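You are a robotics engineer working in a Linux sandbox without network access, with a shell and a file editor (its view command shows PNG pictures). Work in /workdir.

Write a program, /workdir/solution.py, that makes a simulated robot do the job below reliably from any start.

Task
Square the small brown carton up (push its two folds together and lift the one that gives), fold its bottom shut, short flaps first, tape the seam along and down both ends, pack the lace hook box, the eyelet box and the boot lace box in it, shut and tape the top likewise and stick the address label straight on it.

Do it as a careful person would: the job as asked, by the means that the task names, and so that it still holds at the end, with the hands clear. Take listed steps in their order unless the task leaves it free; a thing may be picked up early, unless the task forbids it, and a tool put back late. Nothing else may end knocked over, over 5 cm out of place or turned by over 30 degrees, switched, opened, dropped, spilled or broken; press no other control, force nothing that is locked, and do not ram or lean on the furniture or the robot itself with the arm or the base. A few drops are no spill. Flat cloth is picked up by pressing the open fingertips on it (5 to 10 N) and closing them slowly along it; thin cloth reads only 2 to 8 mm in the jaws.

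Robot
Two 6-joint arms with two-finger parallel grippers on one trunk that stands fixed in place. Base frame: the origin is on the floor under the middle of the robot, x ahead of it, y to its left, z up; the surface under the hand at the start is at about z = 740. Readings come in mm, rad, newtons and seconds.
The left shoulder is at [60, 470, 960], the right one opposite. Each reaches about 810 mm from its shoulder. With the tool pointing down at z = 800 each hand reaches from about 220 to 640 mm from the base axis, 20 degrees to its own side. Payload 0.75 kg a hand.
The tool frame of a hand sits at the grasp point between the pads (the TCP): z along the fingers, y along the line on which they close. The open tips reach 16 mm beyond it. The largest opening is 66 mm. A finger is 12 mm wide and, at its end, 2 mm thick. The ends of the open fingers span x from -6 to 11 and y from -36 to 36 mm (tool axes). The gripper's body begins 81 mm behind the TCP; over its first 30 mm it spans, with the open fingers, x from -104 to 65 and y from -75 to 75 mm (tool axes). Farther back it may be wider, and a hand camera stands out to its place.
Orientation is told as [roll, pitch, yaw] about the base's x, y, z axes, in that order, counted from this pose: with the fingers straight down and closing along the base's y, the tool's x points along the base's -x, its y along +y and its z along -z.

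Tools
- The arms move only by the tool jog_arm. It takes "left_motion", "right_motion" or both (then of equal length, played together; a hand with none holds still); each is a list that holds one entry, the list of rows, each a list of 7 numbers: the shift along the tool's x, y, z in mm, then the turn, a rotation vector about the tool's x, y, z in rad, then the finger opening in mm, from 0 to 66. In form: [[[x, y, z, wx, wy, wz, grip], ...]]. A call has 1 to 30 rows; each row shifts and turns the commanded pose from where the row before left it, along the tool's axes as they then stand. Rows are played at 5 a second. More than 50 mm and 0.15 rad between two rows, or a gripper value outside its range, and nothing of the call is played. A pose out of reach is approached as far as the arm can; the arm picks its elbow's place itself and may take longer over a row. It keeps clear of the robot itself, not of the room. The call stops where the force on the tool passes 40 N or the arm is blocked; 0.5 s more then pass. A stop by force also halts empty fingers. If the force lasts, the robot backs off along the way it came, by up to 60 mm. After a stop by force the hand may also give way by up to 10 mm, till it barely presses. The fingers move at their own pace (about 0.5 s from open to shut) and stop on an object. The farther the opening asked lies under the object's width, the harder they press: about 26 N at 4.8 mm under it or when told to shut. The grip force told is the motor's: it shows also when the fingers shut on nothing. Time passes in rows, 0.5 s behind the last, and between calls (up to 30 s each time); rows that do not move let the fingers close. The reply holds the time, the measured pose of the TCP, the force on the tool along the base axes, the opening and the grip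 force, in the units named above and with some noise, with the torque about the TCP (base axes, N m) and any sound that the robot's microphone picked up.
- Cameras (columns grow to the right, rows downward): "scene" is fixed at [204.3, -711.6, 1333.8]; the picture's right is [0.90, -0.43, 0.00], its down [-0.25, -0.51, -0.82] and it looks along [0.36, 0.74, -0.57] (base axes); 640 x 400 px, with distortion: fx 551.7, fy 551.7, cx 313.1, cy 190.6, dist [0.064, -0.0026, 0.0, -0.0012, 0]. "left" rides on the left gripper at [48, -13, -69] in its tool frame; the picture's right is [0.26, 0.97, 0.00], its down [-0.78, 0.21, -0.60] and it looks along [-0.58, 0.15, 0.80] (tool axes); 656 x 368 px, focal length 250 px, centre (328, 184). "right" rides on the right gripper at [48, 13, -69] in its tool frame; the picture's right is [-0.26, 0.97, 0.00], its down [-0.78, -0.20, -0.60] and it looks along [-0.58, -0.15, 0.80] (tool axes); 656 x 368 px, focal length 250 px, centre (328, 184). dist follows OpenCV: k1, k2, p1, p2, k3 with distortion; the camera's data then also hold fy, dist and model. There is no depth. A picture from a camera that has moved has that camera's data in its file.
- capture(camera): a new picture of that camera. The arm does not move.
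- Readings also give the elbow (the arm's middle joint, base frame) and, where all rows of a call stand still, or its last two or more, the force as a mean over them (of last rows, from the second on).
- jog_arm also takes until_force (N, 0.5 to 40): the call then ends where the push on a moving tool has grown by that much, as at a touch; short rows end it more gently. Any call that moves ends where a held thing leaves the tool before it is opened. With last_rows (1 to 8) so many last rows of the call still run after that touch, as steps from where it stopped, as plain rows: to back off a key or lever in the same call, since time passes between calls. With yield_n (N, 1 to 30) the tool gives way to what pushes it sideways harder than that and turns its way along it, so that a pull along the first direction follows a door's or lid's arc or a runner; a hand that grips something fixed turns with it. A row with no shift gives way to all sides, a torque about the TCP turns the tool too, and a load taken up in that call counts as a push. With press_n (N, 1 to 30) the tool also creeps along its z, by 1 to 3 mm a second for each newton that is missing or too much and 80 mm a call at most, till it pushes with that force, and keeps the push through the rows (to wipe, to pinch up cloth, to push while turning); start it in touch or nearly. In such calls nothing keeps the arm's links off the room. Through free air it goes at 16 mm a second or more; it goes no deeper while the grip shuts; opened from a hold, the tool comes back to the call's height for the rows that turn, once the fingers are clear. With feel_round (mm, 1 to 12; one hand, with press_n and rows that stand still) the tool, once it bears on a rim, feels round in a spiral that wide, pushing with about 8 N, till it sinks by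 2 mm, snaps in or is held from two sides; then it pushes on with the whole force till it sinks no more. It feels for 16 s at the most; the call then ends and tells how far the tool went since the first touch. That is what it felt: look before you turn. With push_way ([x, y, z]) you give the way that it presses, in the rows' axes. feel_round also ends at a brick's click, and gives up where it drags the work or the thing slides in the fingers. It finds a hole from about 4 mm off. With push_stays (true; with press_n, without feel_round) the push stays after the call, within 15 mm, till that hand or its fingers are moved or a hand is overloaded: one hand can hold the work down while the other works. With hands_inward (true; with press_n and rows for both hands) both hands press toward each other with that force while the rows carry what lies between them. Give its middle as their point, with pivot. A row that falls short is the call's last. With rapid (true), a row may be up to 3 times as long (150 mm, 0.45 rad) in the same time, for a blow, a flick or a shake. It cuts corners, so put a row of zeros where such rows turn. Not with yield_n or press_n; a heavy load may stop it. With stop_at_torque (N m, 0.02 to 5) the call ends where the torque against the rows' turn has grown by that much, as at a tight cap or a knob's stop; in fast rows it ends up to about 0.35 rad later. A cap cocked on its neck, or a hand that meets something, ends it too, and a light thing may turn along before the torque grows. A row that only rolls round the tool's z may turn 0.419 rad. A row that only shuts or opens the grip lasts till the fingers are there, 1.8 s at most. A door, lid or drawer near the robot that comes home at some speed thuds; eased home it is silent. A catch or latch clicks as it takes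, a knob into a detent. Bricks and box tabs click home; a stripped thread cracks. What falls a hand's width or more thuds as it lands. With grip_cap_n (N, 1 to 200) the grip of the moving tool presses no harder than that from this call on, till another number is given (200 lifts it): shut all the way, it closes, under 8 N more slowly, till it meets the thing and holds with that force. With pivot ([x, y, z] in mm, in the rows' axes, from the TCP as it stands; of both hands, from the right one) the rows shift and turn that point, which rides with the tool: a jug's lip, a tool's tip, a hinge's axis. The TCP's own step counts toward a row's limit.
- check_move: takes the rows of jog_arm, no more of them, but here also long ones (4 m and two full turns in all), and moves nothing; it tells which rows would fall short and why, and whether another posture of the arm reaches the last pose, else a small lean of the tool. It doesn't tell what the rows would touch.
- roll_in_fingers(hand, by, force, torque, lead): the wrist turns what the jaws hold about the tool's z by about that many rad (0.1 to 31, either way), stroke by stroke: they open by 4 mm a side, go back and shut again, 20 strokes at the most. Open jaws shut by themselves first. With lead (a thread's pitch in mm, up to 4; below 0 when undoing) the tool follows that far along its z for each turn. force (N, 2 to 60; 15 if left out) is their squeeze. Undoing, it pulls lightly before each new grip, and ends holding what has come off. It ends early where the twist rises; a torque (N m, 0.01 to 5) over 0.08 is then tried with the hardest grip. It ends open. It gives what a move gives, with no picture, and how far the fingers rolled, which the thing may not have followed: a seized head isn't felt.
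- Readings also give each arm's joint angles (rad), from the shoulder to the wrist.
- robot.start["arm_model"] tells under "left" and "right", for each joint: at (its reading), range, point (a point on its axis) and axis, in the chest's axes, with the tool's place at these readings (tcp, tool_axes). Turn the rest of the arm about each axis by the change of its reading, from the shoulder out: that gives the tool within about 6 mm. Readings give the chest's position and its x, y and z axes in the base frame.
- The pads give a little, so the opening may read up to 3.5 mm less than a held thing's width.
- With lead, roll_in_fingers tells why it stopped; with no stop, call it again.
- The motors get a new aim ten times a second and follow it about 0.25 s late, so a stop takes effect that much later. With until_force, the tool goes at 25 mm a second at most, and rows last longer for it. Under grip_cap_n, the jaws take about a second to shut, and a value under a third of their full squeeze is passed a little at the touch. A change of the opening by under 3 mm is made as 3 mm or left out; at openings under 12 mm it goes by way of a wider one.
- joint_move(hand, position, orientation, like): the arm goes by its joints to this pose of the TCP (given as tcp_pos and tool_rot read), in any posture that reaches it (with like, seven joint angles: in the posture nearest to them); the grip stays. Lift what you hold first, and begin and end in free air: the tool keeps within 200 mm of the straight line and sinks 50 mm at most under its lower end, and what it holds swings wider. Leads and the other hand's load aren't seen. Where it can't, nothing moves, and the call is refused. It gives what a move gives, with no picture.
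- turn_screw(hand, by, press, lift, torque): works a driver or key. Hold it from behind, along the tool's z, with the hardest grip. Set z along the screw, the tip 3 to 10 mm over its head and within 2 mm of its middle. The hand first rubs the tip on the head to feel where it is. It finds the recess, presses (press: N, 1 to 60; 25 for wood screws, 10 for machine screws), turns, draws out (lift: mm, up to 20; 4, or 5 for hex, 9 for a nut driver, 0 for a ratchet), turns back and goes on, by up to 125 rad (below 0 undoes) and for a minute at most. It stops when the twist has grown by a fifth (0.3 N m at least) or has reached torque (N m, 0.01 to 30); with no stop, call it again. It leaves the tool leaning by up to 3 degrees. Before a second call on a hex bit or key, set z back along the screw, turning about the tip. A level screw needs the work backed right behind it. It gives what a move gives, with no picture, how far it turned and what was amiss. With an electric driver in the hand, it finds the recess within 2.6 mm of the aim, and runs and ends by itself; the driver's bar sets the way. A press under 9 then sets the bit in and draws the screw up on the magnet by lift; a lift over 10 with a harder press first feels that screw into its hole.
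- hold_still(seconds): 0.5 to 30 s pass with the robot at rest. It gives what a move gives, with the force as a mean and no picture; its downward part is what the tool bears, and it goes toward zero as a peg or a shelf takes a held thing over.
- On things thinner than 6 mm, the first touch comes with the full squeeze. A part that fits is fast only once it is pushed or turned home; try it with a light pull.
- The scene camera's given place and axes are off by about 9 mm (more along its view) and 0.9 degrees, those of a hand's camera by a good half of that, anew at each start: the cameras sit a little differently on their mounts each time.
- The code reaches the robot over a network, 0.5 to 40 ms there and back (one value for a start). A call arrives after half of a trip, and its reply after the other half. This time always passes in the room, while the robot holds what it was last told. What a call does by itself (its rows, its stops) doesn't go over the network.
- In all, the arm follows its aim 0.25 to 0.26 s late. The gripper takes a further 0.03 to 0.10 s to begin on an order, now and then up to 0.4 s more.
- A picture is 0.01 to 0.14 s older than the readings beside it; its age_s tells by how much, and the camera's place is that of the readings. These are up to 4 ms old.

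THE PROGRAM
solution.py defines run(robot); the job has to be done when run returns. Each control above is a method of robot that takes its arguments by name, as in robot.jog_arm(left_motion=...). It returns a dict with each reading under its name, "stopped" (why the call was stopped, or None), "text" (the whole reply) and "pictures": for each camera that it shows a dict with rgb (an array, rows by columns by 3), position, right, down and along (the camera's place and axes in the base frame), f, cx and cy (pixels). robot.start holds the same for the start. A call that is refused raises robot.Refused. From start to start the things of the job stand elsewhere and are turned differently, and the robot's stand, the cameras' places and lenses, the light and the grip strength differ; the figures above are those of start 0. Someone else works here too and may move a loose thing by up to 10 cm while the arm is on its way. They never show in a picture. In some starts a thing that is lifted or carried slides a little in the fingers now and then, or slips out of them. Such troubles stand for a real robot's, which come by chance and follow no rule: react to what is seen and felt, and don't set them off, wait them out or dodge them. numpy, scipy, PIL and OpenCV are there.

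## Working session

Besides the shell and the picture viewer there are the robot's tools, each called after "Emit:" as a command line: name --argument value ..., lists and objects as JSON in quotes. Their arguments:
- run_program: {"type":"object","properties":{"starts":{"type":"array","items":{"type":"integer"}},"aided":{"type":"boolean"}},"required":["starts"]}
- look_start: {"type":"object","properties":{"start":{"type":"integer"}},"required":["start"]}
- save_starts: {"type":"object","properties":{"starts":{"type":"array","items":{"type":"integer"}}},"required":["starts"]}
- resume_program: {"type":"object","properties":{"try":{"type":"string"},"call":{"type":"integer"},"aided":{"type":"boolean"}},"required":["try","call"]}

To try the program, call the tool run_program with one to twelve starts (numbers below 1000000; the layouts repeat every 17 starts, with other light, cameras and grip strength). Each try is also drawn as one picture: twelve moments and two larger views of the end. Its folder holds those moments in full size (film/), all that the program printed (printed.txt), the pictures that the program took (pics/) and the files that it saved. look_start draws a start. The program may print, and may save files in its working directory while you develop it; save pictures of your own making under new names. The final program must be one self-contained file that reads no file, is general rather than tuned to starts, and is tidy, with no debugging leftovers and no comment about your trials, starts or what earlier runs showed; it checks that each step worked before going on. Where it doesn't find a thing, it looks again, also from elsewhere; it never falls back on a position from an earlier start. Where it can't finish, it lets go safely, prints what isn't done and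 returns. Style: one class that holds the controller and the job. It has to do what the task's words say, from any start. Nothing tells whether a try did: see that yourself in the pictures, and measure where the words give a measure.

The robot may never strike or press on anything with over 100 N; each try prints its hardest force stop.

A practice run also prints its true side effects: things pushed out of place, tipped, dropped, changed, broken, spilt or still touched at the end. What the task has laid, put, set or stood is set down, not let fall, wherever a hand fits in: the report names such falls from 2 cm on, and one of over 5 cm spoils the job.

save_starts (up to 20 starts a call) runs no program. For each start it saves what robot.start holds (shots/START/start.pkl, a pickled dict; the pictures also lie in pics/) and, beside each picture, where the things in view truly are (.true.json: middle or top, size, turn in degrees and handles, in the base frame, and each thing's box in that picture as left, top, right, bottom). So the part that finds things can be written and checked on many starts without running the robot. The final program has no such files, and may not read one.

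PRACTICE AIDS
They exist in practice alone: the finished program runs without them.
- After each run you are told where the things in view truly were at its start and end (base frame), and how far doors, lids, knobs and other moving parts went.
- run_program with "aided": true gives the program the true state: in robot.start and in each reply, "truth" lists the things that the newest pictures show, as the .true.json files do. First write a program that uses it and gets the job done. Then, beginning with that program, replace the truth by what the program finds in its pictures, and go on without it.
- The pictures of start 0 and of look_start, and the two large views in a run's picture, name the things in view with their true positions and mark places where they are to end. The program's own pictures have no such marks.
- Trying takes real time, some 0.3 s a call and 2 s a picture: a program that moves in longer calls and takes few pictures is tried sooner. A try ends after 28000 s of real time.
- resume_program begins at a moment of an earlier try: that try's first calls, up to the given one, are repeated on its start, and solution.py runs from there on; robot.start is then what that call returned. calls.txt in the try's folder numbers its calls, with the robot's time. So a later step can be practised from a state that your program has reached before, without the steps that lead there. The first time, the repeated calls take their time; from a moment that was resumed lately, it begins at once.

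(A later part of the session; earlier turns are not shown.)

```bash
cd /workdir && for r in 101 103 104 105 111 113 115 116 117; do echo == $r; awk '/===== shift2/{p=1} p&&/===== /{s=$NF} p&&/measure carton/{print s, $0}' runs/090_start$r/log.txt | sed -E 's/ +/ /g; s/\[ /[/g; s/from \[[^]]*\]//; s/\[[0-9]+ [0-9]+s\] measure carton//; s/tilt [0-9]+ //; s/[{}'"'"']//g; s/(left|right|front|back)B: [0-9]+,? ?//g' | awk '{k=$1; if(k=="shift2"||k=="crease2"||k=="tape2") print}' | cut -c1-190 | sed -n '2,6p'; done
```

```text
== 101
shift2  [76, 77, 78]  to [372.4 -201.4 45.6 93.3 3.5 4.3 2.2 1.7] sup 0.87 sh 0.99 TRUE [369.2 -205.3 792. ] 44.0 W 87.3 
crease2  [94, 95]  to [359.4 -211.5 44.9 92.8 0.7 90. 3.5 6.8] sup 0.71 sh 0.86 TRUE [360.2 -214.2 792. ] 44.0 W 87.2 rightT: 88, 
crease2  [96, 97, 98]  to [372.8 -202.3 44.2 92.8 3. 90. 0.9 90. ] sup 0.74 sh 0.93 TRUE [370.4 -205.1 792. ] 43.0 W 87.2 rightT: 88, leftT: 90, 
tape2  [101, 102]  to [370.2 -205.3 45. 89.8 90. 78.6 90. 90. ] sup 0.74 sh 0.99 TRUE [371.2 -205.2 792. ] 44.0 W 87.2 backT: 90, rightT: 90, frontT: 90, leftT: 90, 
tape2  [104, 105, 106]  to [373.1 -199.6 44.7 90.2 90. 88.2 91.6 90. ] sup 0.82 sh 0.98 TRUE [372.2 -204.2 792. ] 44.0 W 87.2 backT: 90, rightT: 90, frontT: 90, leftT: 90, 
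== 103
shift2  [74, 75, 76]  to [364.5 -169.1 56.2 86.5 -7.1 1.5 20.2 -0.7] sup 0.73 sh 0.97 TRUE [371.9 -174.9 792. ] 53.0 W 87.7 
crease2  [92, 93]  to [357.9 -187.1 52.7 93.3 -1.5 90. 2.1 49.8] sup 0.88 sh 0.79 TRUE [361.9 -186.9 792. ] 53.0 W 87.7 rightT: 89
crease2  [94, 95, 96]  to [369. -175.4 52.7 92.1 0.9 90. 0.4 90. ] sup 0.89 sh 0.91 TRUE [370.9 -175.9 792. ] 53.0 W 87.7 leftT: 94, rightT: 89
tape2  [99, 100]  to [367.2 -178.8 53.3 91.3 90. 74.2 90. 90. ] sup 0.83 sh 0.99 TRUE [370.9 -176.9 792. ] 53.0 W 87.7 leftT: 93, frontT: 90, backT: 90, rightT: 91
tape2  [102, 103, 104]  to [369.1 -175.9 53.3 92.2 89. 88.4 88.2 90. ] sup 0.92 sh 0.98 TRUE [370.9 -176.9 792. ] 53.0 W 87.7 leftT: 93, frontT: 90, backT: 90, rightT: 91
== 104
shift2  [67, 68, 69]  to [364.5 -179.3 53.3 92.1 1.6 1.6 1.7 0.8] sup 0.90 sh 0.98 TRUE [364.9 -173.5 792. ] 54.0 W 87.3 
crease2  [86, 87]  to [363.6 -191.4 53.1 94.1 1.2 90. -0.8 12.5] sup 0.89 sh 0.84 TRUE [360.9 -185.5 792. ] 54.0 W 87.3 rightT: 89
crease2  [88, 89, 90]  to [371.6 -179.6 53.1 93.3 -0.1 77.7 0.4 90. ] sup 0.87 sh 0.92 TRUE [370.9 -173.5 792. ] 54.0 W 87.3 leftT: 94, rightT: 89
tape2  [93, 94]  to [370.9 -179.5 53.9 90.8 90. 90. 76.2 90. ] sup 0.87 sh 0.99 TRUE [370.9 -173.5 792. ] 54.0 W 87.3 leftT: 94, frontT: 90, backT: 90, rightT: 91
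tape2  [96, 97, 98]  to [372. -179.3 53.5 92.6 87.8 90. 91.2 90. ] sup 0.92 sh 0.98 TRUE [372.6 -171.4 792. ] 55.0 W 87.3 leftT: 94, frontT: 90, backT: 90, rightT: 91
== 105
shift2  [70]  to [385.4 -179.2 23.2 86.9 4.2 9.6 -5.7 2.2] sup 0.87 sh 0.99 TRUE [366. -177.7 792. ] 23.0 W 87.3 
shift2  [71, 72, 73]  to [357.5 -193.1 52.3 91.9 2.2 4.7 1.5 2.3] sup 0.96 sh 0.99 TRUE [354.5 -192.5 792. ] 52.0 W 87.3 
== 111
shift2  [67, 68, 69]  to [362.4 -186.1 53.8 90.2 3. 3.2 2.6 2.1] sup 0.93 sh 0.98 TRUE [366.2 -187. 792. ] 54.0 W 89.8 
crease2  [88, 89]  to [351.2 -199.8 53. 93. -0.8 90. 4.2 3.8] sup 0.81 sh 0.80 TRUE [358.2 -197. 792. ] 54.0 W 89.8 rightT: 88
crease2  [90, 91, 92]  to [360.6 -188.1 54.2 90. 1.3 90. 2.4 90. ] sup 0.75 sh 0.92 TRUE [364.2 -189. 792. ] 54.0 W 89.8 leftT: 93, rightT: 88
tape2  [95, 96]  to [359.2 -191.2 54. 87.3 90. 90. 90. 90. ] sup 0.81 sh 0.99 TRUE [364.3 -189.9 792. ] 54.0 W 89.7 leftT: 94, frontT: 91, backT: 91, rightT: 94
tape2  [98, 99, 100]  to [372.2 -170.7 58. 89.4 90. 90. 61.2 90. ] sup 0.87 sh 0.97 TRUE [377.4 -171.8 792. ] 57.0 W 89.7 leftT: 93, frontT: 54, backT: 53, rightT: 88
== 113
shift2  [70, 71, 72]  to [371.2 -174.5 53.1 91.8 1.4 3.9 1.5 1.7] sup 0.93 sh 0.98 TRUE [375.9 -173.5 792. ] 54.0 W 87.3 
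crease2  [88, 89]  to [371. -185. 52. 93.1 0. 90. 1.5 5.2] sup 0.90 sh 0.84 TRUE [376.2 -183.5 792. ] 53.0 W 87.3 rightT: 89
crease2  [90, 91, 92]  to [380. -174.6 51.8 92.3 0.6 90. 1. 90. ] sup 0.86 sh 0.92 TRUE [383.5 -173.5 792. ] 52.0 W 87.3 leftT: 93, rightT: 89
tape2  [95, 96, 97]  to [379.9 -174.4 51.8 92. 0.4 90. 1. 90. ] sup 0.88 sh 0.92 TRUE [383.5 -173.5 792. ] 52.0 W 87.3 leftT: 93, rightT: 89
tape2  [100, 101, 102]  to [379.9 -174.2 51.8 92. 0.5 90. 1.2 90. ] sup 0.86 sh 0.92 TRUE [383.5 -173.5 792. ] 52.0 W 87.3 leftT: 93, rightT: 89
== 115
shift2  [81, 82, 83]  to [363.5 -183.4 53.2 91.9 2.4 2.3 2.1 1. ] sup 0.91 sh 0.99 TRUE [363.7 -180.8 792. ] 54.0 W 87.6 
crease2  [99, 100]  to [355.6 -196.6 52.8 95.2 3.2 90. 0.8 14.3] sup 0.81 sh 0.86 TRUE [356.7 -190.8 792. ] 54.0 W 87.6 rightT: 88
crease2  [101, 102, 103]  to [362.4 -188. 52.4 91.9 3.2 90. 1.3 90. ] sup 0.86 sh 0.92 TRUE [362. -185.8 792. ] 53.0 W 87.6 leftT: 93, rightT: 88
tape2  [106, 107]  to [361.4 -190.6 53.2 90.4 90. 90. 65.9 90. ] sup 0.79 sh 0.98 TRUE [362.7 -184.8 792. ] 54.0 W 87.6 leftT: 93, frontT: 90, rightT: 91, backT: 90
tape2  [108, 109, 110]  to [361.4 -187.6 53.4 91.3 90. 90. 57.7 90. ] sup 0.91 sh 0.96 TRUE [362.7 -185.8 792. ] 54.0 W 87.6 leftT: 93, frontT: 53, rightT: 89, backT: 53
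== 116
shift2  [64, 65, 66]  to [367.4 -177.4 52.6 91.3 3.4 4.2 1.9 0.9] sup 0.93 sh 0.99 TRUE [366.8 -180.5 792. ] 52.0 W 88.3 
crease2  [81, 82]  to [355.8 -191. 52.3 92.9 1.8 90. 2.5 2.3] sup 0.84 sh 0.81 TRUE [358.8 -191.5 792. ] 52.0 W 88.3 rightT: 89
crease2  [83, 84, 85]  to [366.5 -179.8 52.2 91.4 3. 90. 1.4 90. ] sup 0.90 sh 0.92 TRUE [367.8 -181.5 792. ] 52.0 W 88.3 leftT: 93, rightT: 89
tape2  [88, 89]  to [364.7 -182.2 52.8 90.3 90. 90. 90. 90. ] sup 0.79 sh 0.99 TRUE [367.8 -181.5 792. ] 52.0 W 88.3 leftT: 93, frontT: 90, backT: 90, rightT: 93
tape2  [91, 92, 93]  to [366.9 -177.8 52.8 90.1 90. 90. 90. 85.4] sup 0.84 sh 0.98 TRUE [367.8 -180.5 792. ] 52.0 W 88.3 leftT: 93, frontT: 90, backT: 90, rightT: 91
== 117
shift2  [72, 73, 74]  to [363.6 -180.9 53.5 92.4 1.9 2.8 1.6 1.9] sup 0.96 sh 0.97 TRUE [354.2 -181.5 792. ] 53.0 W 87.3 
crease2  [97, 98]  to [351.9 -194.2 53.2 93.3 0.2 90. 1.9 1.7] sup 0.88 sh 0.88 TRUE [344.2 -194.5 792. ] 53.0 W 87.3 rightT: 86
crease2  [99, 100, 101]  to [361.9 -183.5 53.2 93.2 1.4 90. 0.6 90. ] sup 0.85 sh 0.93 TRUE [353.2 -183.5 792. ] 53.0 W 87.3 leftT: 92, rightT: 86
tape2  [104, 105]  to [361. -186.4 53.2 91.7 90. 90. 90. 90. ] sup 0.92 sh 0.99 TRUE [353. -183.8 792. ] 53.0 W 87.6 leftT: 92, frontT: 90, backT: 90, rightT: 91
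tape2  [107, 108, 109]  to [361.8 -183.4 53.4 91.5 88.9 90. 90. 90. ] sup 0.94 sh 0.98 TRUE [353. -183.8 792. ] 53.0 W 87.6 leftT: 92, frontT: 90, backT: 90, rightT: 90
```

```bash
cd /workdir; wc -l src/*.py; cat src/10_head.py src/20_motion.py
```

```text
  321 src/10_head.py
  335 src/20_motion.py
  212 src/30_vision.py
  132 src/40_survey.py
  259 src/50_square.py
  357 src/60_shut.py
  184 src/70_pack.py
   57 src/80_job.py
    4 src/90_run.py
 1861 total
"""Square up, shut, tape, fill and label the small brown carton.

Lengths are in mm and forces in N. Joint angles are in rad, all other angles in degrees. A pose is a tuple
(position, axes) or (position, axes, force that the tool is to exert), in the base frame.
"""
from contextlib import contextmanager, suppress
from functools import partial
from itertools import product
from types import SimpleNamespace as Record

import cv2
import numpy as np
from scipy.ndimage import map_coordinates
from scipy.optimize import least_squares
from scipy.spatial.transform import Rotation

X, Y, Z = np.eye(3)
UPRIGHT = np.c_[X, Z, -Y]
TABLE = 740.0

# The arms: shoulder, upper arm, forearm and hand, with six joints each.
SIDE = {'left': -1, 'right': 1}
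UPPER_ARM, ELBOW_OFFSET, FOREARM, HAND = np.hypot(300, 60), np.arctan2(60, 300), 300.0, 200.0
JOINT_LOW = np.array([-3.054, -1.815, 0.035, -3.054, -1.8326, -3.054])
JOINT_HIGH = np.array([3.054, 1.2217, 3.1067, 3.054, 2.199, 3.054])
JOINT_STEP = np.array([0.08, 0.08, 0.08, 0.13, 0.13, 0.14])
STIFFNESS = np.array([280, 240, 350, 55, 120, 14.0])  # N m per rad
FRICTION = np.array([3.3, 9, 8, 4.4, 5, 3.4]) / 1000  # rad by which a moving joint trails
SAG = np.array([0, 2.8, 1.4, 8, 2.5, 0]) / 1000  # rad per N m of the arm's own weight
DOWN = np.diag([-1.0, 1, -1])
FINGERTIP = np.array([3, 0, 17.0])

# Spheres (x, y, z, radius) in tool axes that cover a finger and the rest of the hand.
FINGER_SPHERES = np.array([[3, 2, 12, 6], [2, 4, 0, 9], [1, 6, -15, 13], [0, 6, -32, 19], [0, 6, -52, 25]], float)
HAND_SPHERES = np.array([[0, y, -85, 21] for y in (-58, -30, 0, 30, 58)] + [
    [54, 12, -82, 16], [54, -12, -82, 16], [32, 0, -98, 19], [-55, 0, -118, 25], [-92, 8, -119, 29],
    [-92, -8, -119, 29], [-10, 0, -120, 35], [-10, 0, -157, 35]], float)

# Places (middle, half size) that the arms keep out of: table, own base and mast, leaflet and wall.
ROOM = [((400, 0, TABLE - 200), (900, 1500, 200)), ((-40, 0, 650), (200, 900, 192)), ((-200, 0, 1200), (220, 200, 600)),
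        ((820, -190, 900), (200, 230, 200)), ((920, 0, 1000), (200, 1500, 600))]

# Colours as (log red/green, log blue/green), counted from those of the green mat.
COLOURS = {'mat': [(0, 0)], 'card': [(0.42, -0.175)], 'white': [(0.21, 0.16)], 'red': [(1.15, 0.03)],
           'amber': [(0.54, -0.45), (0.66, -0.75)], 'yellow': [(0.44, -1.15), (0.42, -0.75)], 'green': [(-0.32, -0.36)],
           'blue': [(-0.12, 0.58)], 'cloth': [(0.85, -0.3)]}

# The carton's half length, half width and half height between its creases, its flaps and its card.
LONG, SHORT, HIGH, FLAP, CARD = 100.0, 70.0, 50.5, 70.0, 3.5
GOODS = {'lace hook box': ('blue', (80, 50, 35)), 'eyelet box': ('yellow', (70, 50, 32)),
         'boot lace box': ('green', (115, 44, 30))}
# Where the carton is best worked on (x, y, yaw), and how far it may be placed off that.
FOLDING_SPOT, BOTTOM_SPOT, TOP_SPOT, TURNED_YAW = (350, -185, 92), (369, -180, 35), (364, -180, 53), 25
SHIFTS = sorted((np.hypot(x, y) / 12 + abs(yaw) / 4, (x, y, yaw))
                for x, y, yaw in product(range(-120, 121, 10), range(-120, 121, 10), (0, 4, -4, 8, -8)))
RIGHTMOST_SPOT, BOARD_SHIFT = (370, -200, 43), 38
BOARD, LABEL, FEEDER = (140, 250, 9), (114, 76, 0.4), (118, 120, 75)

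# Where the goods go in the carton (see by_carton), their lean on the way in, and the grasp's dip and offset.
STOWAGE = {'lace hook box': Record(along=-32, across=17, depth=94.5, lean=10, grasp=(66, 20)),
           'eyelet box': Record(along=33, across=19, depth=94.5, lean=-10, grasp=(66, 18)),
           'boot lace box': Record(along=0, across=0, depth=60.5, lean=0, grasp=(76, 22))}
PASSING_GRASPS = [(heading, dip, beyond, depth) for dip, beyond, depth in ((70, 0, 2), (55, 0, 2), (45, -15, 4), (36, -22, 6))
                  for heading in (0, 180)]
LABEL_GRASPS = list(product((40, 30, 48, 0, 15), (20, 28), (90, -90)))

# How each hand folds a flap: which one, the hand's dip at first and at last, its rolls, and how far aside it is.
SHORT_PUSHERS = {'right': (3, (35, 42), (180, 0), 0), 'left': (1, (35, 42), (0, 180), 0)}
LONG_PUSHERS = {'right': (0, (45, 55), (180, 0), 10), 'left': (2, (38, 36), (0,), 35)}

# How a short flap is creased: the opening, and the leading fingertip's place inside and above the flap's crease.
CREASING = [(12, -34, 53), (21, 4, 56), (36, 26, 49), (51, 42, 35), (66, 52, 17), (66, 53, -31)]

# Ways to set the hands at the lying carton, in order of liking.
STOPS = [*product((0, 15, -15, 30, -30), (46, 50, 54), (90, -90)), (45, 46, -90), (-45, 46, 90)]
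ROLLS = [(90,), (-90,)]
CLAMP_ROLLS = 0, -12, -24, 30, 55
RAISINGS = [(heading, dip, early) for heading, dip in product((0, 20, -20, 35), (12, 20, 27)) for early in (0.3, 0.8)]

# The tape gun in its own axes: x from handle to nose, z along the axle of the roll.
GUN_ROLL, GUN_ROLLER, GUN_GRIP = np.array([33.5, 7, 0]), np.array([141.5, -50.5, 0]), np.array([-77, -17.5, -3])
GUN_WEIGHT, GUN_DROOP = 4.9, 7.1
GUN_PUSH, GUN_TWIST = 8, 7  # a firm push of the roller on a wall, and how far that twists the gun in the fingers
FAR_STARTS = (78, -45), (75, -45), (72, -45), (69, -36)  # the gun's pitch, and the roller's height from the top
NEAR_PITCHES = 38, 40, 41.5
WALL = LONG + CARD + 12  # from the carton's middle to the roller's axle, with the roller on an end wall


# ---------------------------------------------------------------------------------------------------- geometry

def unit(v):
    return np.asarray(v, float) / np.linalg.norm(v)


def level(azimuth):
    """The level direction at this angle from x."""
    return np.array([np.cos(np.radians(azimuth)), np.sin(np.radians(azimuth)), 0])


def bearing(v):
    return np.degrees(np.arctan2(v[1], v[0]))


def wrap(angle, period=360):
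    return (angle + period / 2) % period - period / 2


def blend(a, b, angle):
    """The direction a, turned by the angle toward b."""
    return a * np.cos(np.radians(angle)) + b * np.sin(np.radians(angle))


def spin(axis, rad):
    """Rotations about base axis 0, 1 or 2, for one angle or an array of them."""
    i, j = (axis + 1) % 3, (axis + 2) % 3
    m = np.zeros(np.shape(rad) + (3, 3))
    m[..., axis, axis] = 1
    m[..., i, i] = m[..., j, j] = np.cos(rad)
    m[..., j, i], m[..., i, j] = np.sin(rad), -np.sin(rad)
    return m


def turn(vector):
    """The rotation with this rotation vector."""
    return Rotation.from_rotvec(np.radians(vector)).as_matrix()


def yawed(angle):
    return spin(2, np.radians(angle))


def rotvec(axes):
    return Rotation.from_matrix(axes).as_rotvec()


def frame(z, x):
    """Tool axes with this z, and with x as near to the given direction as can be."""
    y = unit(np.cross(z, x))
    return np.c_[np.cross(y, unit(z)), y, unit(z)]


def pointing(azimuth, dip, roll=0):
    """Tool axes that point this way and this far under level; at roll 0 the hand's camera is underneath."""
    return yawed(azimuth) @ spin(1, np.radians(dip - 90)) @ DOWN @ yawed(roll)


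def tip_at(point, axes, tip=FINGERTIP):
    """The pose that puts a point of the tool at a point of the room."""
    return point - axes @ tip, axes


def shifted(pose, by):
    return (pose[0] + by, *pose[1:])


def relative(place, pose):
    """A pose, told in the axes of a place."""
    return place[1].T @ (pose[0] - place[0]), place[1].T @ pose[1]


def absolute(place, pose):
    """A pose that is told in the axes of a place, told in the base frame."""
    return place[0] + place[1] @ pose[0], place[1] @ pose[1]


def between(a, b, step=25, twist=7):
    """Poses on the straight way from a to b, without a."""
    w = rotvec(b[1] @ a[1].T)
    n = int(max(np.linalg.norm(b[0] - a[0]) / step, np.degrees(np.linalg.norm(w)) / twist)) + 1
    return divide(a, b, n)


def divide(a, b, n):
    t = np.arange(1, n + 1)[:, None] / n
    return list(zip(a[0] + (b[0] - a[0]) * t, Rotation.from_rotvec(rotvec(b[1] @ a[1].T) * t).as_matrix() @ a[1]))


# -------------------------------------------------------------------------------------------------- kinematics

def other(hand):
    return 'left' if hand == 'right' else 'right'


def shoulder(hand):
    return np.array([60, -470.0 * SIDE[hand], 960])


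def chain(hand, q):
    """Where the links are at joint angles q (one set or many)."""
    s, q = SIDE[hand], np.asarray(q).T
    waist = spin(2, s * q[0])
    fore = waist @ spin(1, q[1] + q[2])
    rolled = fore @ spin(2, s * q[3])
    axes = rolled @ spin(1, q[4]) @ spin(2, s * q[5])
    elbow = shoulder(hand) + UPPER_ARM * (waist @ spin(1, q[1] + ELBOW_OFFSET))[..., 2]
    wrist = elbow + FOREARM * fore[..., 2]
    hinges = [s * waist[..., 2], waist[..., 1], waist[..., 1], s * fore[..., 2], rolled[..., 1], s * axes[..., 2]]
    return Record(tcp=wrist + HAND * axes[..., 2], axes=axes, elbow=elbow, wrist=wrist, hinges=np.array(hinges))


def forward(hand, q):
    links = chain(hand, q)
    return links.tcp, links.axes


def jacobian(hand, q, point=None):
    """How each joint shifts a point that rides on the tool, and turns the tool."""
    links = chain(hand, q)
    pivots = np.array([shoulder(hand)] * 2 + [links.elbow] + [links.wrist] * 3)
    return np.c_[np.cross(links.hinges, (links.tcp if point is None else point) - pivots), links.hinges].T


def inverse(hand, poses, bend):
    """Joint angles along the poses, with the wrist bent to this side (1 or -1); NaN where they are too far."""
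    s, axes = SIDE[hand], np.array([pose[1] for pose in poses])
    d = np.array([pose[0] for pose in poses]) - HAND * axes[..., 2] - shoulder(hand)
    cosine = ((d ** 2).sum(1) - UPPER_ARM ** 2 - FOREARM ** 2) / (2 * UPPER_ARM * FOREARM)
    elbow = np.arccos(np.where(np.abs(cosine) <= 1, cosine, np.nan))
    waist = np.arctan2(d[:, 1], d[:, 0])
    upper = (np.arctan2(np.hypot(d[:, 0], d[:, 1]), d[:, 2])
             - np.arctan2(FOREARM * np.sin(elbow), UPPER_ARM + FOREARM * np.cos(elbow)))
    m = (spin(2, waist) @ spin(1, upper + elbow)).transpose(0, 2, 1) @ axes
    first = np.unwrap(np.arctan2(bend * m[:, 1, 2], bend * m[:, 0, 2]))
    last = np.unwrap(np.arctan2(bend * m[:, 2, 1], -bend * m[:, 2, 0]))
    return np.c_[s * waist, upper - ELBOW_OFFSET, elbow + ELBOW_OFFSET, s * first,
                 bend * np.arccos(np.clip(m[:, 2, 2], -1, 1)), s * last]


def joint_line(a, b):
    """Small joint steps from a to b."""
    return np.linspace(a, b, int(np.abs((b - a) / JOINT_STEP).max()) + 2)[1:]


def give(hand, q, sense, loads):
    """How far beyond q to aim the soft joints, for friction in this sense, weight, and loads (point, force)."""
    links = chain(hand, q)

    def torque(point, force):
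        return jacobian(hand, q, point)[:3].T @ force / 1000

    weight = torque(links.wrist + links.axes @ [-15, 0, 90], 9 * Z)
    weight[:3] += torque((links.elbow + links.wrist) / 2, 9 * Z)[:3]
    weight[:2] += torque((links.elbow + shoulder(hand)) / 2, 8 * Z)[:2]
    friction = FRICTION + [0, 0.0013 * abs(weight[1]), 0, 0, 0, 0]
    load = sum(torque(links.tcp + links.axes @ point, force) for point, force in loads)
    return sense * friction + weight * SAG + load / STIFFNESS


# ------------------------------------------------------------------------- shapes: lists of convex sets of points

CORNERS = np.array(list(product((0, 1), repeat=3)), float)


def brick(low, high):
    return low + CORNERS * np.subtract(high, low)


def block(size, shift=0):
    """A box that stands on the origin, or this far along x from it."""
    return brick((shift - size[0] / 2, -size[1] / 2, 0), (shift + size[0] / 2, size[1] / 2, size[2]))


def drum(middle, radius, low, high):
    return np.array([middle + radius * level(a) + Z * z for a in range(0, 360, 15) for z in (low, high)])


def placed(parts, origin, axes):
    return [origin + part @ axes.T for part in parts]


def dots(parts):
    """Points spread over the edges and faces of the parts."""
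    points = np.vstack([(part[:, None] * t + part * (1 - t)).reshape(-1, 3) for part in parts for t in (0.25, 0.5)])
    return points[np.unique(np.round(points / 12) @ [1e6, 1e3, 1], return_index=True)[1]]


def gaps(points, boxes):
    """The distance from each point to the nearest box (middles, half sizes, axes); below 0 inside one."""
    middles, halves, axes = boxes
    beyond = np.abs(points[..., None, :, :] @ axes - middles[:, None] @ axes) - halves[:, None]
    return (np.linalg.norm(np.maximum(beyond, 0), axis=-1) + np.minimum(beyond.max(-1), 0)).min(-2)


def tube(skew, upper, lower):
    """The carton about its middle, long sides along x; flaps are listed from the -y side, anticlockwise."""
    corners = [X * LONG * a + level(skew) * SHORT * b for a, b in ((-1, -1), (1, -1), (1, 1), (-1, 1), (-1, -1))]
    parts = []
    for i, (a, b) in enumerate(zip(corners, corners[1:])):
        along, high = unit(b - a), HIGH - CARD * (i % 2)
        out = np.cross(along, Z)
        parts.append(a - Z * high + CORNERS @ [b - a, out * CARD, Z * 2 * high])
        for up, angle in ((Z, min(upper[i], 90)), (-Z, lower[i])):
            edges = [b - a - 3 * along, blend(up, -out, angle) * FLAP, blend(out, up, angle) * CARD]
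            parts.append(a + 1.5 * along + up * high + CORNERS @ edges)
    return parts


def lying_carton(at):
    """at: x, y and yaw of the wall on the table, and the angle to which the carton is open."""
    angle = np.clip(at[3], 0, 135)
    middle = np.r_[at[:2], TABLE + CARD] + blend(level(at[2]), Z, angle) * SHORT
    return placed(tube(angle, [0] * 4, [0] * 4), middle, yawed(at[2]) @ UPRIGHT)


def upturned_carton(at):
    """at: x, y, yaw, the angle of the corners, and the angles of the four flaps on top; it stands on the others."""
    return placed(tube(at[3], at[4:8], [0] * 4), np.r_[at[:2], TABLE + FLAP + HIGH], yawed(at[2]))


def upright_carton(at):
    return placed(tube(at[3], at[4:8], [90] * 4), np.r_[at[:2], TABLE + CARD + HIGH - 1], yawed(at[2]))


def resting(parts):
    """The shape of a rigid thing that stands level; at: x, y, yaw, z."""
    return lambda at: placed(parts, np.r_[at[:2], at[3]], yawed(at[2]))


GUN_GRASP = GUN_GRIP, pointing(0, 35 - GUN_DROOP)
GUN_BODY = [brick((-153.5, -27.5, -16), (-26, -10, 14)), drum(GUN_ROLL, 52.5, -24, 24),
            brick((-40, -63, -29), (153, 0, 27))]


class Slipped(RuntimeError):
    """What the fingers held has left them."""


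class CartonPacker:
    """The controller of both arms, the cameras, and the job."""

    def __init__(self, robot):
        self.robot, self.reply, self.heard = robot, robot.start, ''
        self.random = np.random.default_rng(0)
        self.things, self.mat_colour, self.nominal = {}, {}, {}
        self.gun_home, self.caught, self.torn = None, False, False
        self.mount = {camera: np.zeros(6) for camera in ('scene', *SIDE)}
< truncated lines 348-400 >
..., hand, q):
        """Take q as the arm's goal, and give the joint angles to command for it."""
        arm = self.arm[hand]
        arm.sense, arm.goal = np.clip(arm.sense + (q - arm.goal) / 0.004, -1, 1), q
        return q - arm.offset + arm.bias + give(hand, q, arm.sense, [(arm.tip, arm.push)] + arm.loads)

    def anchor(self, hand, q):
        """Go to q by an absolute move, after which the commanded pose is known exactly."""
        arm = self.arm[hand]
        arm.bias = np.zeros(6)
        command = self.order(hand, q)
        arm.command, arm.adrift = forward(hand, command), False
        try:
            self.call('joint_move', hand=hand, position=arm.command[0].tolist(), like=np.insert(command, 2, 0).tolist(),
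                      orientation=Rotation.from_matrix(arm.command[1] @ DOWN).as_euler('xyz').tolist())
        except self.robot.Refused:
            return self.resync(hand)
        self.heed([hand])

    def heed(self, hands):
        """Break off if the last move of these hands did not run to its end."""
        stopped, text = self.reply['stopped'], self.reply['text']
        if stopped or 'out of reach' in text:
            for hand in SIDE if 'measured one' in text else hands:
                self.resync(hand)
            cause = stopped or 'out of reach'
            raise (Slipped if 'left the tool' in cause else RuntimeError)(f'the move was stopped ({cause})')

    def follow(self, paths, pushes=None):
        """Play equally long joint paths, with the force that each tool is to exert at each step."""
        rows = {hand: [] for hand in paths}
        for i in range(len(next(iter(paths.values())))):
            ends = {}
            for hand, path in paths.items():
                if pushes:
                    self.arm[hand].push = pushes[hand][i]
                ends[hand] = forward(hand, self.order(hand, path[i]))
            count = max(len(between(self.arm[hand].command, end, 48, 8.3)) for hand, end in ends.items())
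            for hand, end in ends.items():
                arm = self.arm[hand]
                for p, axes in divide(arm.command, end, count):
                    back = arm.command[1].T
                    rows[hand].append(np.r_[back @ (p - arm.command[0]), rotvec(back @ axes), arm.grip].tolist())
                    arm.command = p, axes
        for first in range(0, len(rows[hand]), 30):
            self.call('jog_arm', **{hand + '_motion': [rows[hand][first:first + 30]] for hand in rows})
            self.heed(rows)

    def play(self, **poses):
        """Pass through equally long lists of poses."""
        paths = {}
        for hand, way in poses.items():
            now = self.arm[hand].goal
            paths[hand] = path = inverse(hand, way, np.sign(now[4]))
            if not (self.reserve(hand, path).min() > 0 and np.abs(np.diff([now, *path], axis=0)).max() < 0.9):
                raise RuntimeError(f'the {hand} arm cannot reach its place')
        self.follow(paths, {hand: [pose[2] if len(pose) > 2 else np.zeros(3) for pose in way]
                            for hand, way in poses.items()})

    def move(self, step=25, rows=1, **targets):
        """Go straight to the poses, by at most this step a row, and change the push evenly on the way."""
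        count = max(rows, *(len(between(self.aim(hand), pose, step)) for hand, pose in targets.items()))
        ways = {}
        for hand, pose in targets.items():
            pushes = np.linspace(self.arm[hand].push, pose[2] if len(pose) > 2 else np.zeros(3), count + 1)[1:]
            ways[hand] = [(*at, push) for at, push in zip(divide(self.aim(hand), pose, count), pushes)]
        self.play(**ways)

    def nudge(self, hand, by, step=25):
        self.move(step, **{hand: shifted(self.aim(hand), by)})

    def settle(self, *hands, within=1.5):
        """In free air: trim the command till the joints are at their goal."""
        for _ in range(3):
            errors = {hand: self.arm[hand].goal - self.joints(hand) for hand in hands}
            off = [hand for hand in hands if np.linalg.norm(self.miss(hand)) > within or np.abs(errors[hand]).max() > 0.012]
            if not off:
                return
            for hand in off:
                arm, error = self.arm[hand], errors[hand]
                large = np.abs(error) > within / 1000
                arm.bias = np.clip(arm.bias + 0.8 * error * large, -0.05, 0.05)
                arm.sense = np.where(large, arm.sense + 0.7 * (np.sign(error) - arm.sense), arm.sense)
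            self.follow({hand: [self.arm[hand].goal] for hand in off})

    def set_down(self, hand, rest, above=20):
        """From this far above a pose, lower the hand till its load stands, or a little below the pose."""
        self.move(15, **{hand: shifted(rest, above * Z)})
        self.settle(hand)
        for height in range(above - 8, -6, -4):
            self.move(4, **{hand: shifted(rest, height * Z)})
            if self.miss(hand)[2] > 5:
                return self.move(4, **{hand: shifted(rest, (height + 3) * Z)})

    def fingers(self, hand, opening):
        """Open or shut the fingers, and give the width at which they end."""
        self.arm[hand].grip = float(opening)
        with suppress(Slipped):
            self.follow({hand: [self.arm[hand].goal] * 7})
        return self.width(hand)

    def wait(self, seconds):
        return self.call('hold_still', seconds=seconds)

    # ------------------------------------------------------------------------------------------------ planning

    def spheres(self, hand, path, opening):
        """Middles and radii of spheres that cover the arm (the first ten), its hand and its load along a path."""
        links = chain(hand, path)
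        finger = FINGER_SPHERES + [0, opening / 2, 0, 0]
        local = np.vstack([finger, finger * [1, -1, 1, 1], HAND_SPHERES, self.arm[hand].spheres])
        upper = [shoulder(hand) + (links.elbow - shoulder(hand)) * t for t in (0, 0.33, 0.66, 1)]
        fore = [links.elbow + (links.wrist - links.elbow) * t for t in (0.2, 0.4, 0.55, 0.7, 0.85, 1)]
        carried = links.tcp[:, None] + local[:, :3] @ links.axes.transpose(0, 2, 1)
        return np.concatenate([np.stack(upper + fore, 1), carried], 1), np.r_[62, [42] * 3, [35] * 6, local[:, 3]]

    def obstacles(self, ignore=()):
        """Upright boxes (middles, half sizes, axes) round the room's fixtures and the parts of all known things."""
        boxes = [(middle, half, np.eye(3)) for middle, half in ROOM['table' in ignore:]]
        for name, thing in self.things.items():
            if name not in ignore:
                axes = yawed(thing.at[2])
                for part in (thing.bulk or thing.shape)(thing.at):
                    low, high = (part @ axes).min(0), (part @ axes).max(0)
                    boxes.append((axes @ (low + high) / 2, (high - low) / 2, axes))
        arms = {hand: self.spheres(hand, arm.goal[None], arm.grip) for hand, arm in self.arm.items()
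                if hand not in ignore}
        return Record(boxes=[np.array(column) for column in zip(*boxes)], arms=arms)

    def reserve(self, hand, path):
        """At each step of a path, by how much the joint that is nearest to a limit could still turn."""
        readings = path - self.arm[hand].offset
        return np.minimum(readings - JOINT_LOW, JOINT_HIGH - readings).min(1)

    def room(self, hand, path, obstacles, opening=None):
        """The clearance at each step of a joint path; nearness to a joint's limit counts as want of room."""
        points, radii = self.spheres(hand, path, self.arm[hand].grip if opening is None else opening)
        rooms = [(gaps(points[:, 2:], obstacles.boxes) - radii[2:]).min(1)]

        def apart(a, a_radii, b, b_radii):
            return (np.linalg.norm(a[:, :, None] - b[:, None], axis=3) - a_radii[:, None] - b_radii).min((1, 2))

        rooms += [apart(points, radii, *arm) for name, arm in obstacles.arms.items() if name != hand]
        rooms.append(apart(points[:, 10:], radii[10:], points[:, :7], radii[:7]))
        rooms.append(300 * self.reserve(hand, path) - 8)
        stretch = np.linalg.norm(points[:, 9] - shoulder(hand), axis=1)
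        rooms += [stretch - 125, 2 * (602 - stretch)]
        return np.nan_to_num(np.min(rooms, 0), nan=-1000)

    def leeway(self, parts, *ignore, fixtures=True):
        """How far the parts keep from all things but those named, the room's fixtures and the table's edge."""
        points, boxes = dots(parts), self.obstacles((*ignore, *SIDE)).boxes
        room = gaps(points, [column[1 if fixtures else len(ROOM):] for column in boxes]).min()
        return min(room, points[:, 0].min() - 185) if fixtures else room

    @contextmanager
    def supposing(self, name, at):
        """Plan as if a thing were at another place."""
        thing = self.things[name]
        before, thing.at = thing.at, at
        try:
            yield
        finally:
            thing.at = before

    def choose(self, hand, options, ignore=(), opening=None, enough=12):
        """Of (choice, poses) in order of liking, the first that has room all along, else the roomiest.

        Gives the choice, the joint angles for its first pose, and its least room.
        """
        obstacles, best = self.obstacles(ignore), Record(room=-np.inf, choice=None)
        for choice, poses in options:
            way = poses[:1] + [pose for a, b in zip(poses, poses[1:]) for pose in between(a, b)]
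            paths = [inverse(hand, way, bend) for bend in (1, -1)]
            for path in sorted(paths, key=lambda path: np.abs(path[:, [3, 5]]).max(0).sum()):
                if self.reserve(hand, path).min() > 0:
                    room = min(self.room(hand, path, obstacles, opening).min(), 200 * np.abs(path[:, 4]).min() - 25)
                    if room > best.room + 2:
                        best = Record(choice=choice, start=path[0], end=path[-1], room=room)
                    if best.room >= enough:
                        return best
        return best

    def prepare(self, hand, options, ignore=(), opening=None, enough=12):
        """Choose among the options and go to the first pose of the chosen one."""
        best = self.choose(hand, options, ignore, opening, enough)
        if best.room < -3:
            raise RuntimeError(f'there is no room for the {hand} hand')
        self.travel(hand, best.start, opening)
        return best.choice

    def route(self, hand, goal, opening, first=0, margin=18):
        """A joint path to the goal that keeps clear of everything: straight, or by way of random detours."""
        start, obstacles = self.arm[hand].goal, self.obstacles()
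        ends = self.room(hand, np.array([start, goal]), obstacles, opening)
        found = []
        for attempt in range(first, 900):
            if found and (attempt == 1 or attempt > 60):
                break
            vias = self.detour(hand, start, goal, attempt)
            path = np.vstack([joint_line(a, b) for a, b in zip([start] + vias, vias + [goal])])
            if (found and len(path) >= len(found[-1])) or (first and not vias):
                continue
            steps = np.arange(len(path))
            need = np.minimum(margin - attempt / 70, np.minimum(ends[0] + steps, ends[1] + steps[::-1]) - 1)
            if (self.room(hand, path, obstacles, opening) >= need).all():
                found.append(path)
        if not found:
            raise RuntimeError(f'there is no free way for the {hand} arm')
        return found[-1]

    def detour(self, hand, start, goal, attempt):
        """Via points for a route: none at first, then above its ends and off its middle, ever farther."""
        if attempt == 0:
            return []
        scale, vias = min(1.0, 0.3 + attempt / 200), []
        for q in (start, goal):
            lift = (Z + self.random.normal(0, 0.4, 3)) * self.random.uniform(0, 220) * scale
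            vias.append(inverse(hand, [shifted(forward(hand, q), lift)], np.sign(q[4]))[0])
        middle = (vias[0] + vias[1]) / 2 + scale * self.random.normal([0, -0.3, 0, 0, 0, 0], [0.3, 0.4, 0.4, 1, 1, 1])
        return [via for via in (vias[0], middle, vias[1]) if self.random.random() < 0.6 and np.isfinite(via).all()]

    def travel(self, hand, goal, opening=None):
        """Go to these joint angles round all that is in the way, and set the fingers meanwhile."""
        arm = self.arm[hand]
        for attempt in range(4):
            path = self.route(hand, goal, max(arm.grip, opening or 0), attempt)
            arm.bias, arm.push = np.zeros(6), np.zeros(3)
            try:
                if arm.adrift and self.room(hand, arm.goal[None], self.obstacles())[0] > 15:
                    self.anchor(hand, path[0])
                arm.grip = arm.grip if opening is None else float(opening)
                self.sweep(hand, np.vstack([path, goal]))
            except RuntimeError as trouble:
                if 'out of reach' not in str(trouble):
                    raise
            if np.abs(self.joints(hand) - goal).max() < 0.2 and not (attempt == 0 and arm.adrift):
                return
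            self.resync(hand)
        raise RuntimeError(f'the {hand} arm did not get to its place')

    def sweep(self, hand, path):
        """Follow a joint path; where the wrist is nearly straight, rows are ambiguous, so go by the joints there."""
        straight = np.abs(np.r_[self.arm[hand].goal[4], path[:, 4]] - self.arm[hand].offset[4]) < 0.25
        straight = straight[1:] | straight[:-1]
        for part in np.split(np.arange(len(path)), np.flatnonzero(np.diff(straight)) + 1):
            if straight[part[0]]:
                for i in part[::-5][::-1]:
                    self.anchor(hand, path[i])
            else:
                self.follow({hand: path[part]})

    def withdraw(self, hand, distance=110):
        """Draw the hand away from what it is at, by the roomiest straight way."""
        pose, obstacles, bend = self.aim(hand), self.obstacles(), np.sign(self.arm[hand].goal[4])
        ways = [divide(pose, shifted(pose, distance * unit(up * Z - back * pose[1][:, 2])), 6)
                for up, back in ((1, 0), (1, 1), (0, 1))]
        rooms = [np.minimum(self.room(hand, inverse(hand, way, bend), obstacles), 20).sum() for way in ways]
        self.play(**{hand: ways[np.argmax(rooms)]})

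    def park(self, hand):
        """Take a hand out of the way, high up on its own side and out of the scene camera's line of sight."""
        spots = np.array([[waist, lean, elbow, 0, 1.2, 0] for waist in (0, -0.4, -0.8)
                          for lean, elbow in ((-0.45, 1.9), (-1.0, 2.4))])
        sight = np.linspace(self.nominal['scene'][0], (400, -150, 820), 20)
        off_sight = np.linalg.norm(self.spheres(hand, spots, 66)[0][:, 3:, None] - sight, axis=3).min((1, 2))
        merit = np.minimum(off_sight, 170) + 10 * np.minimum(self.room(hand, spots, self.obstacles()), 30)
        self.travel(hand, spots[merit.argmax()])
```

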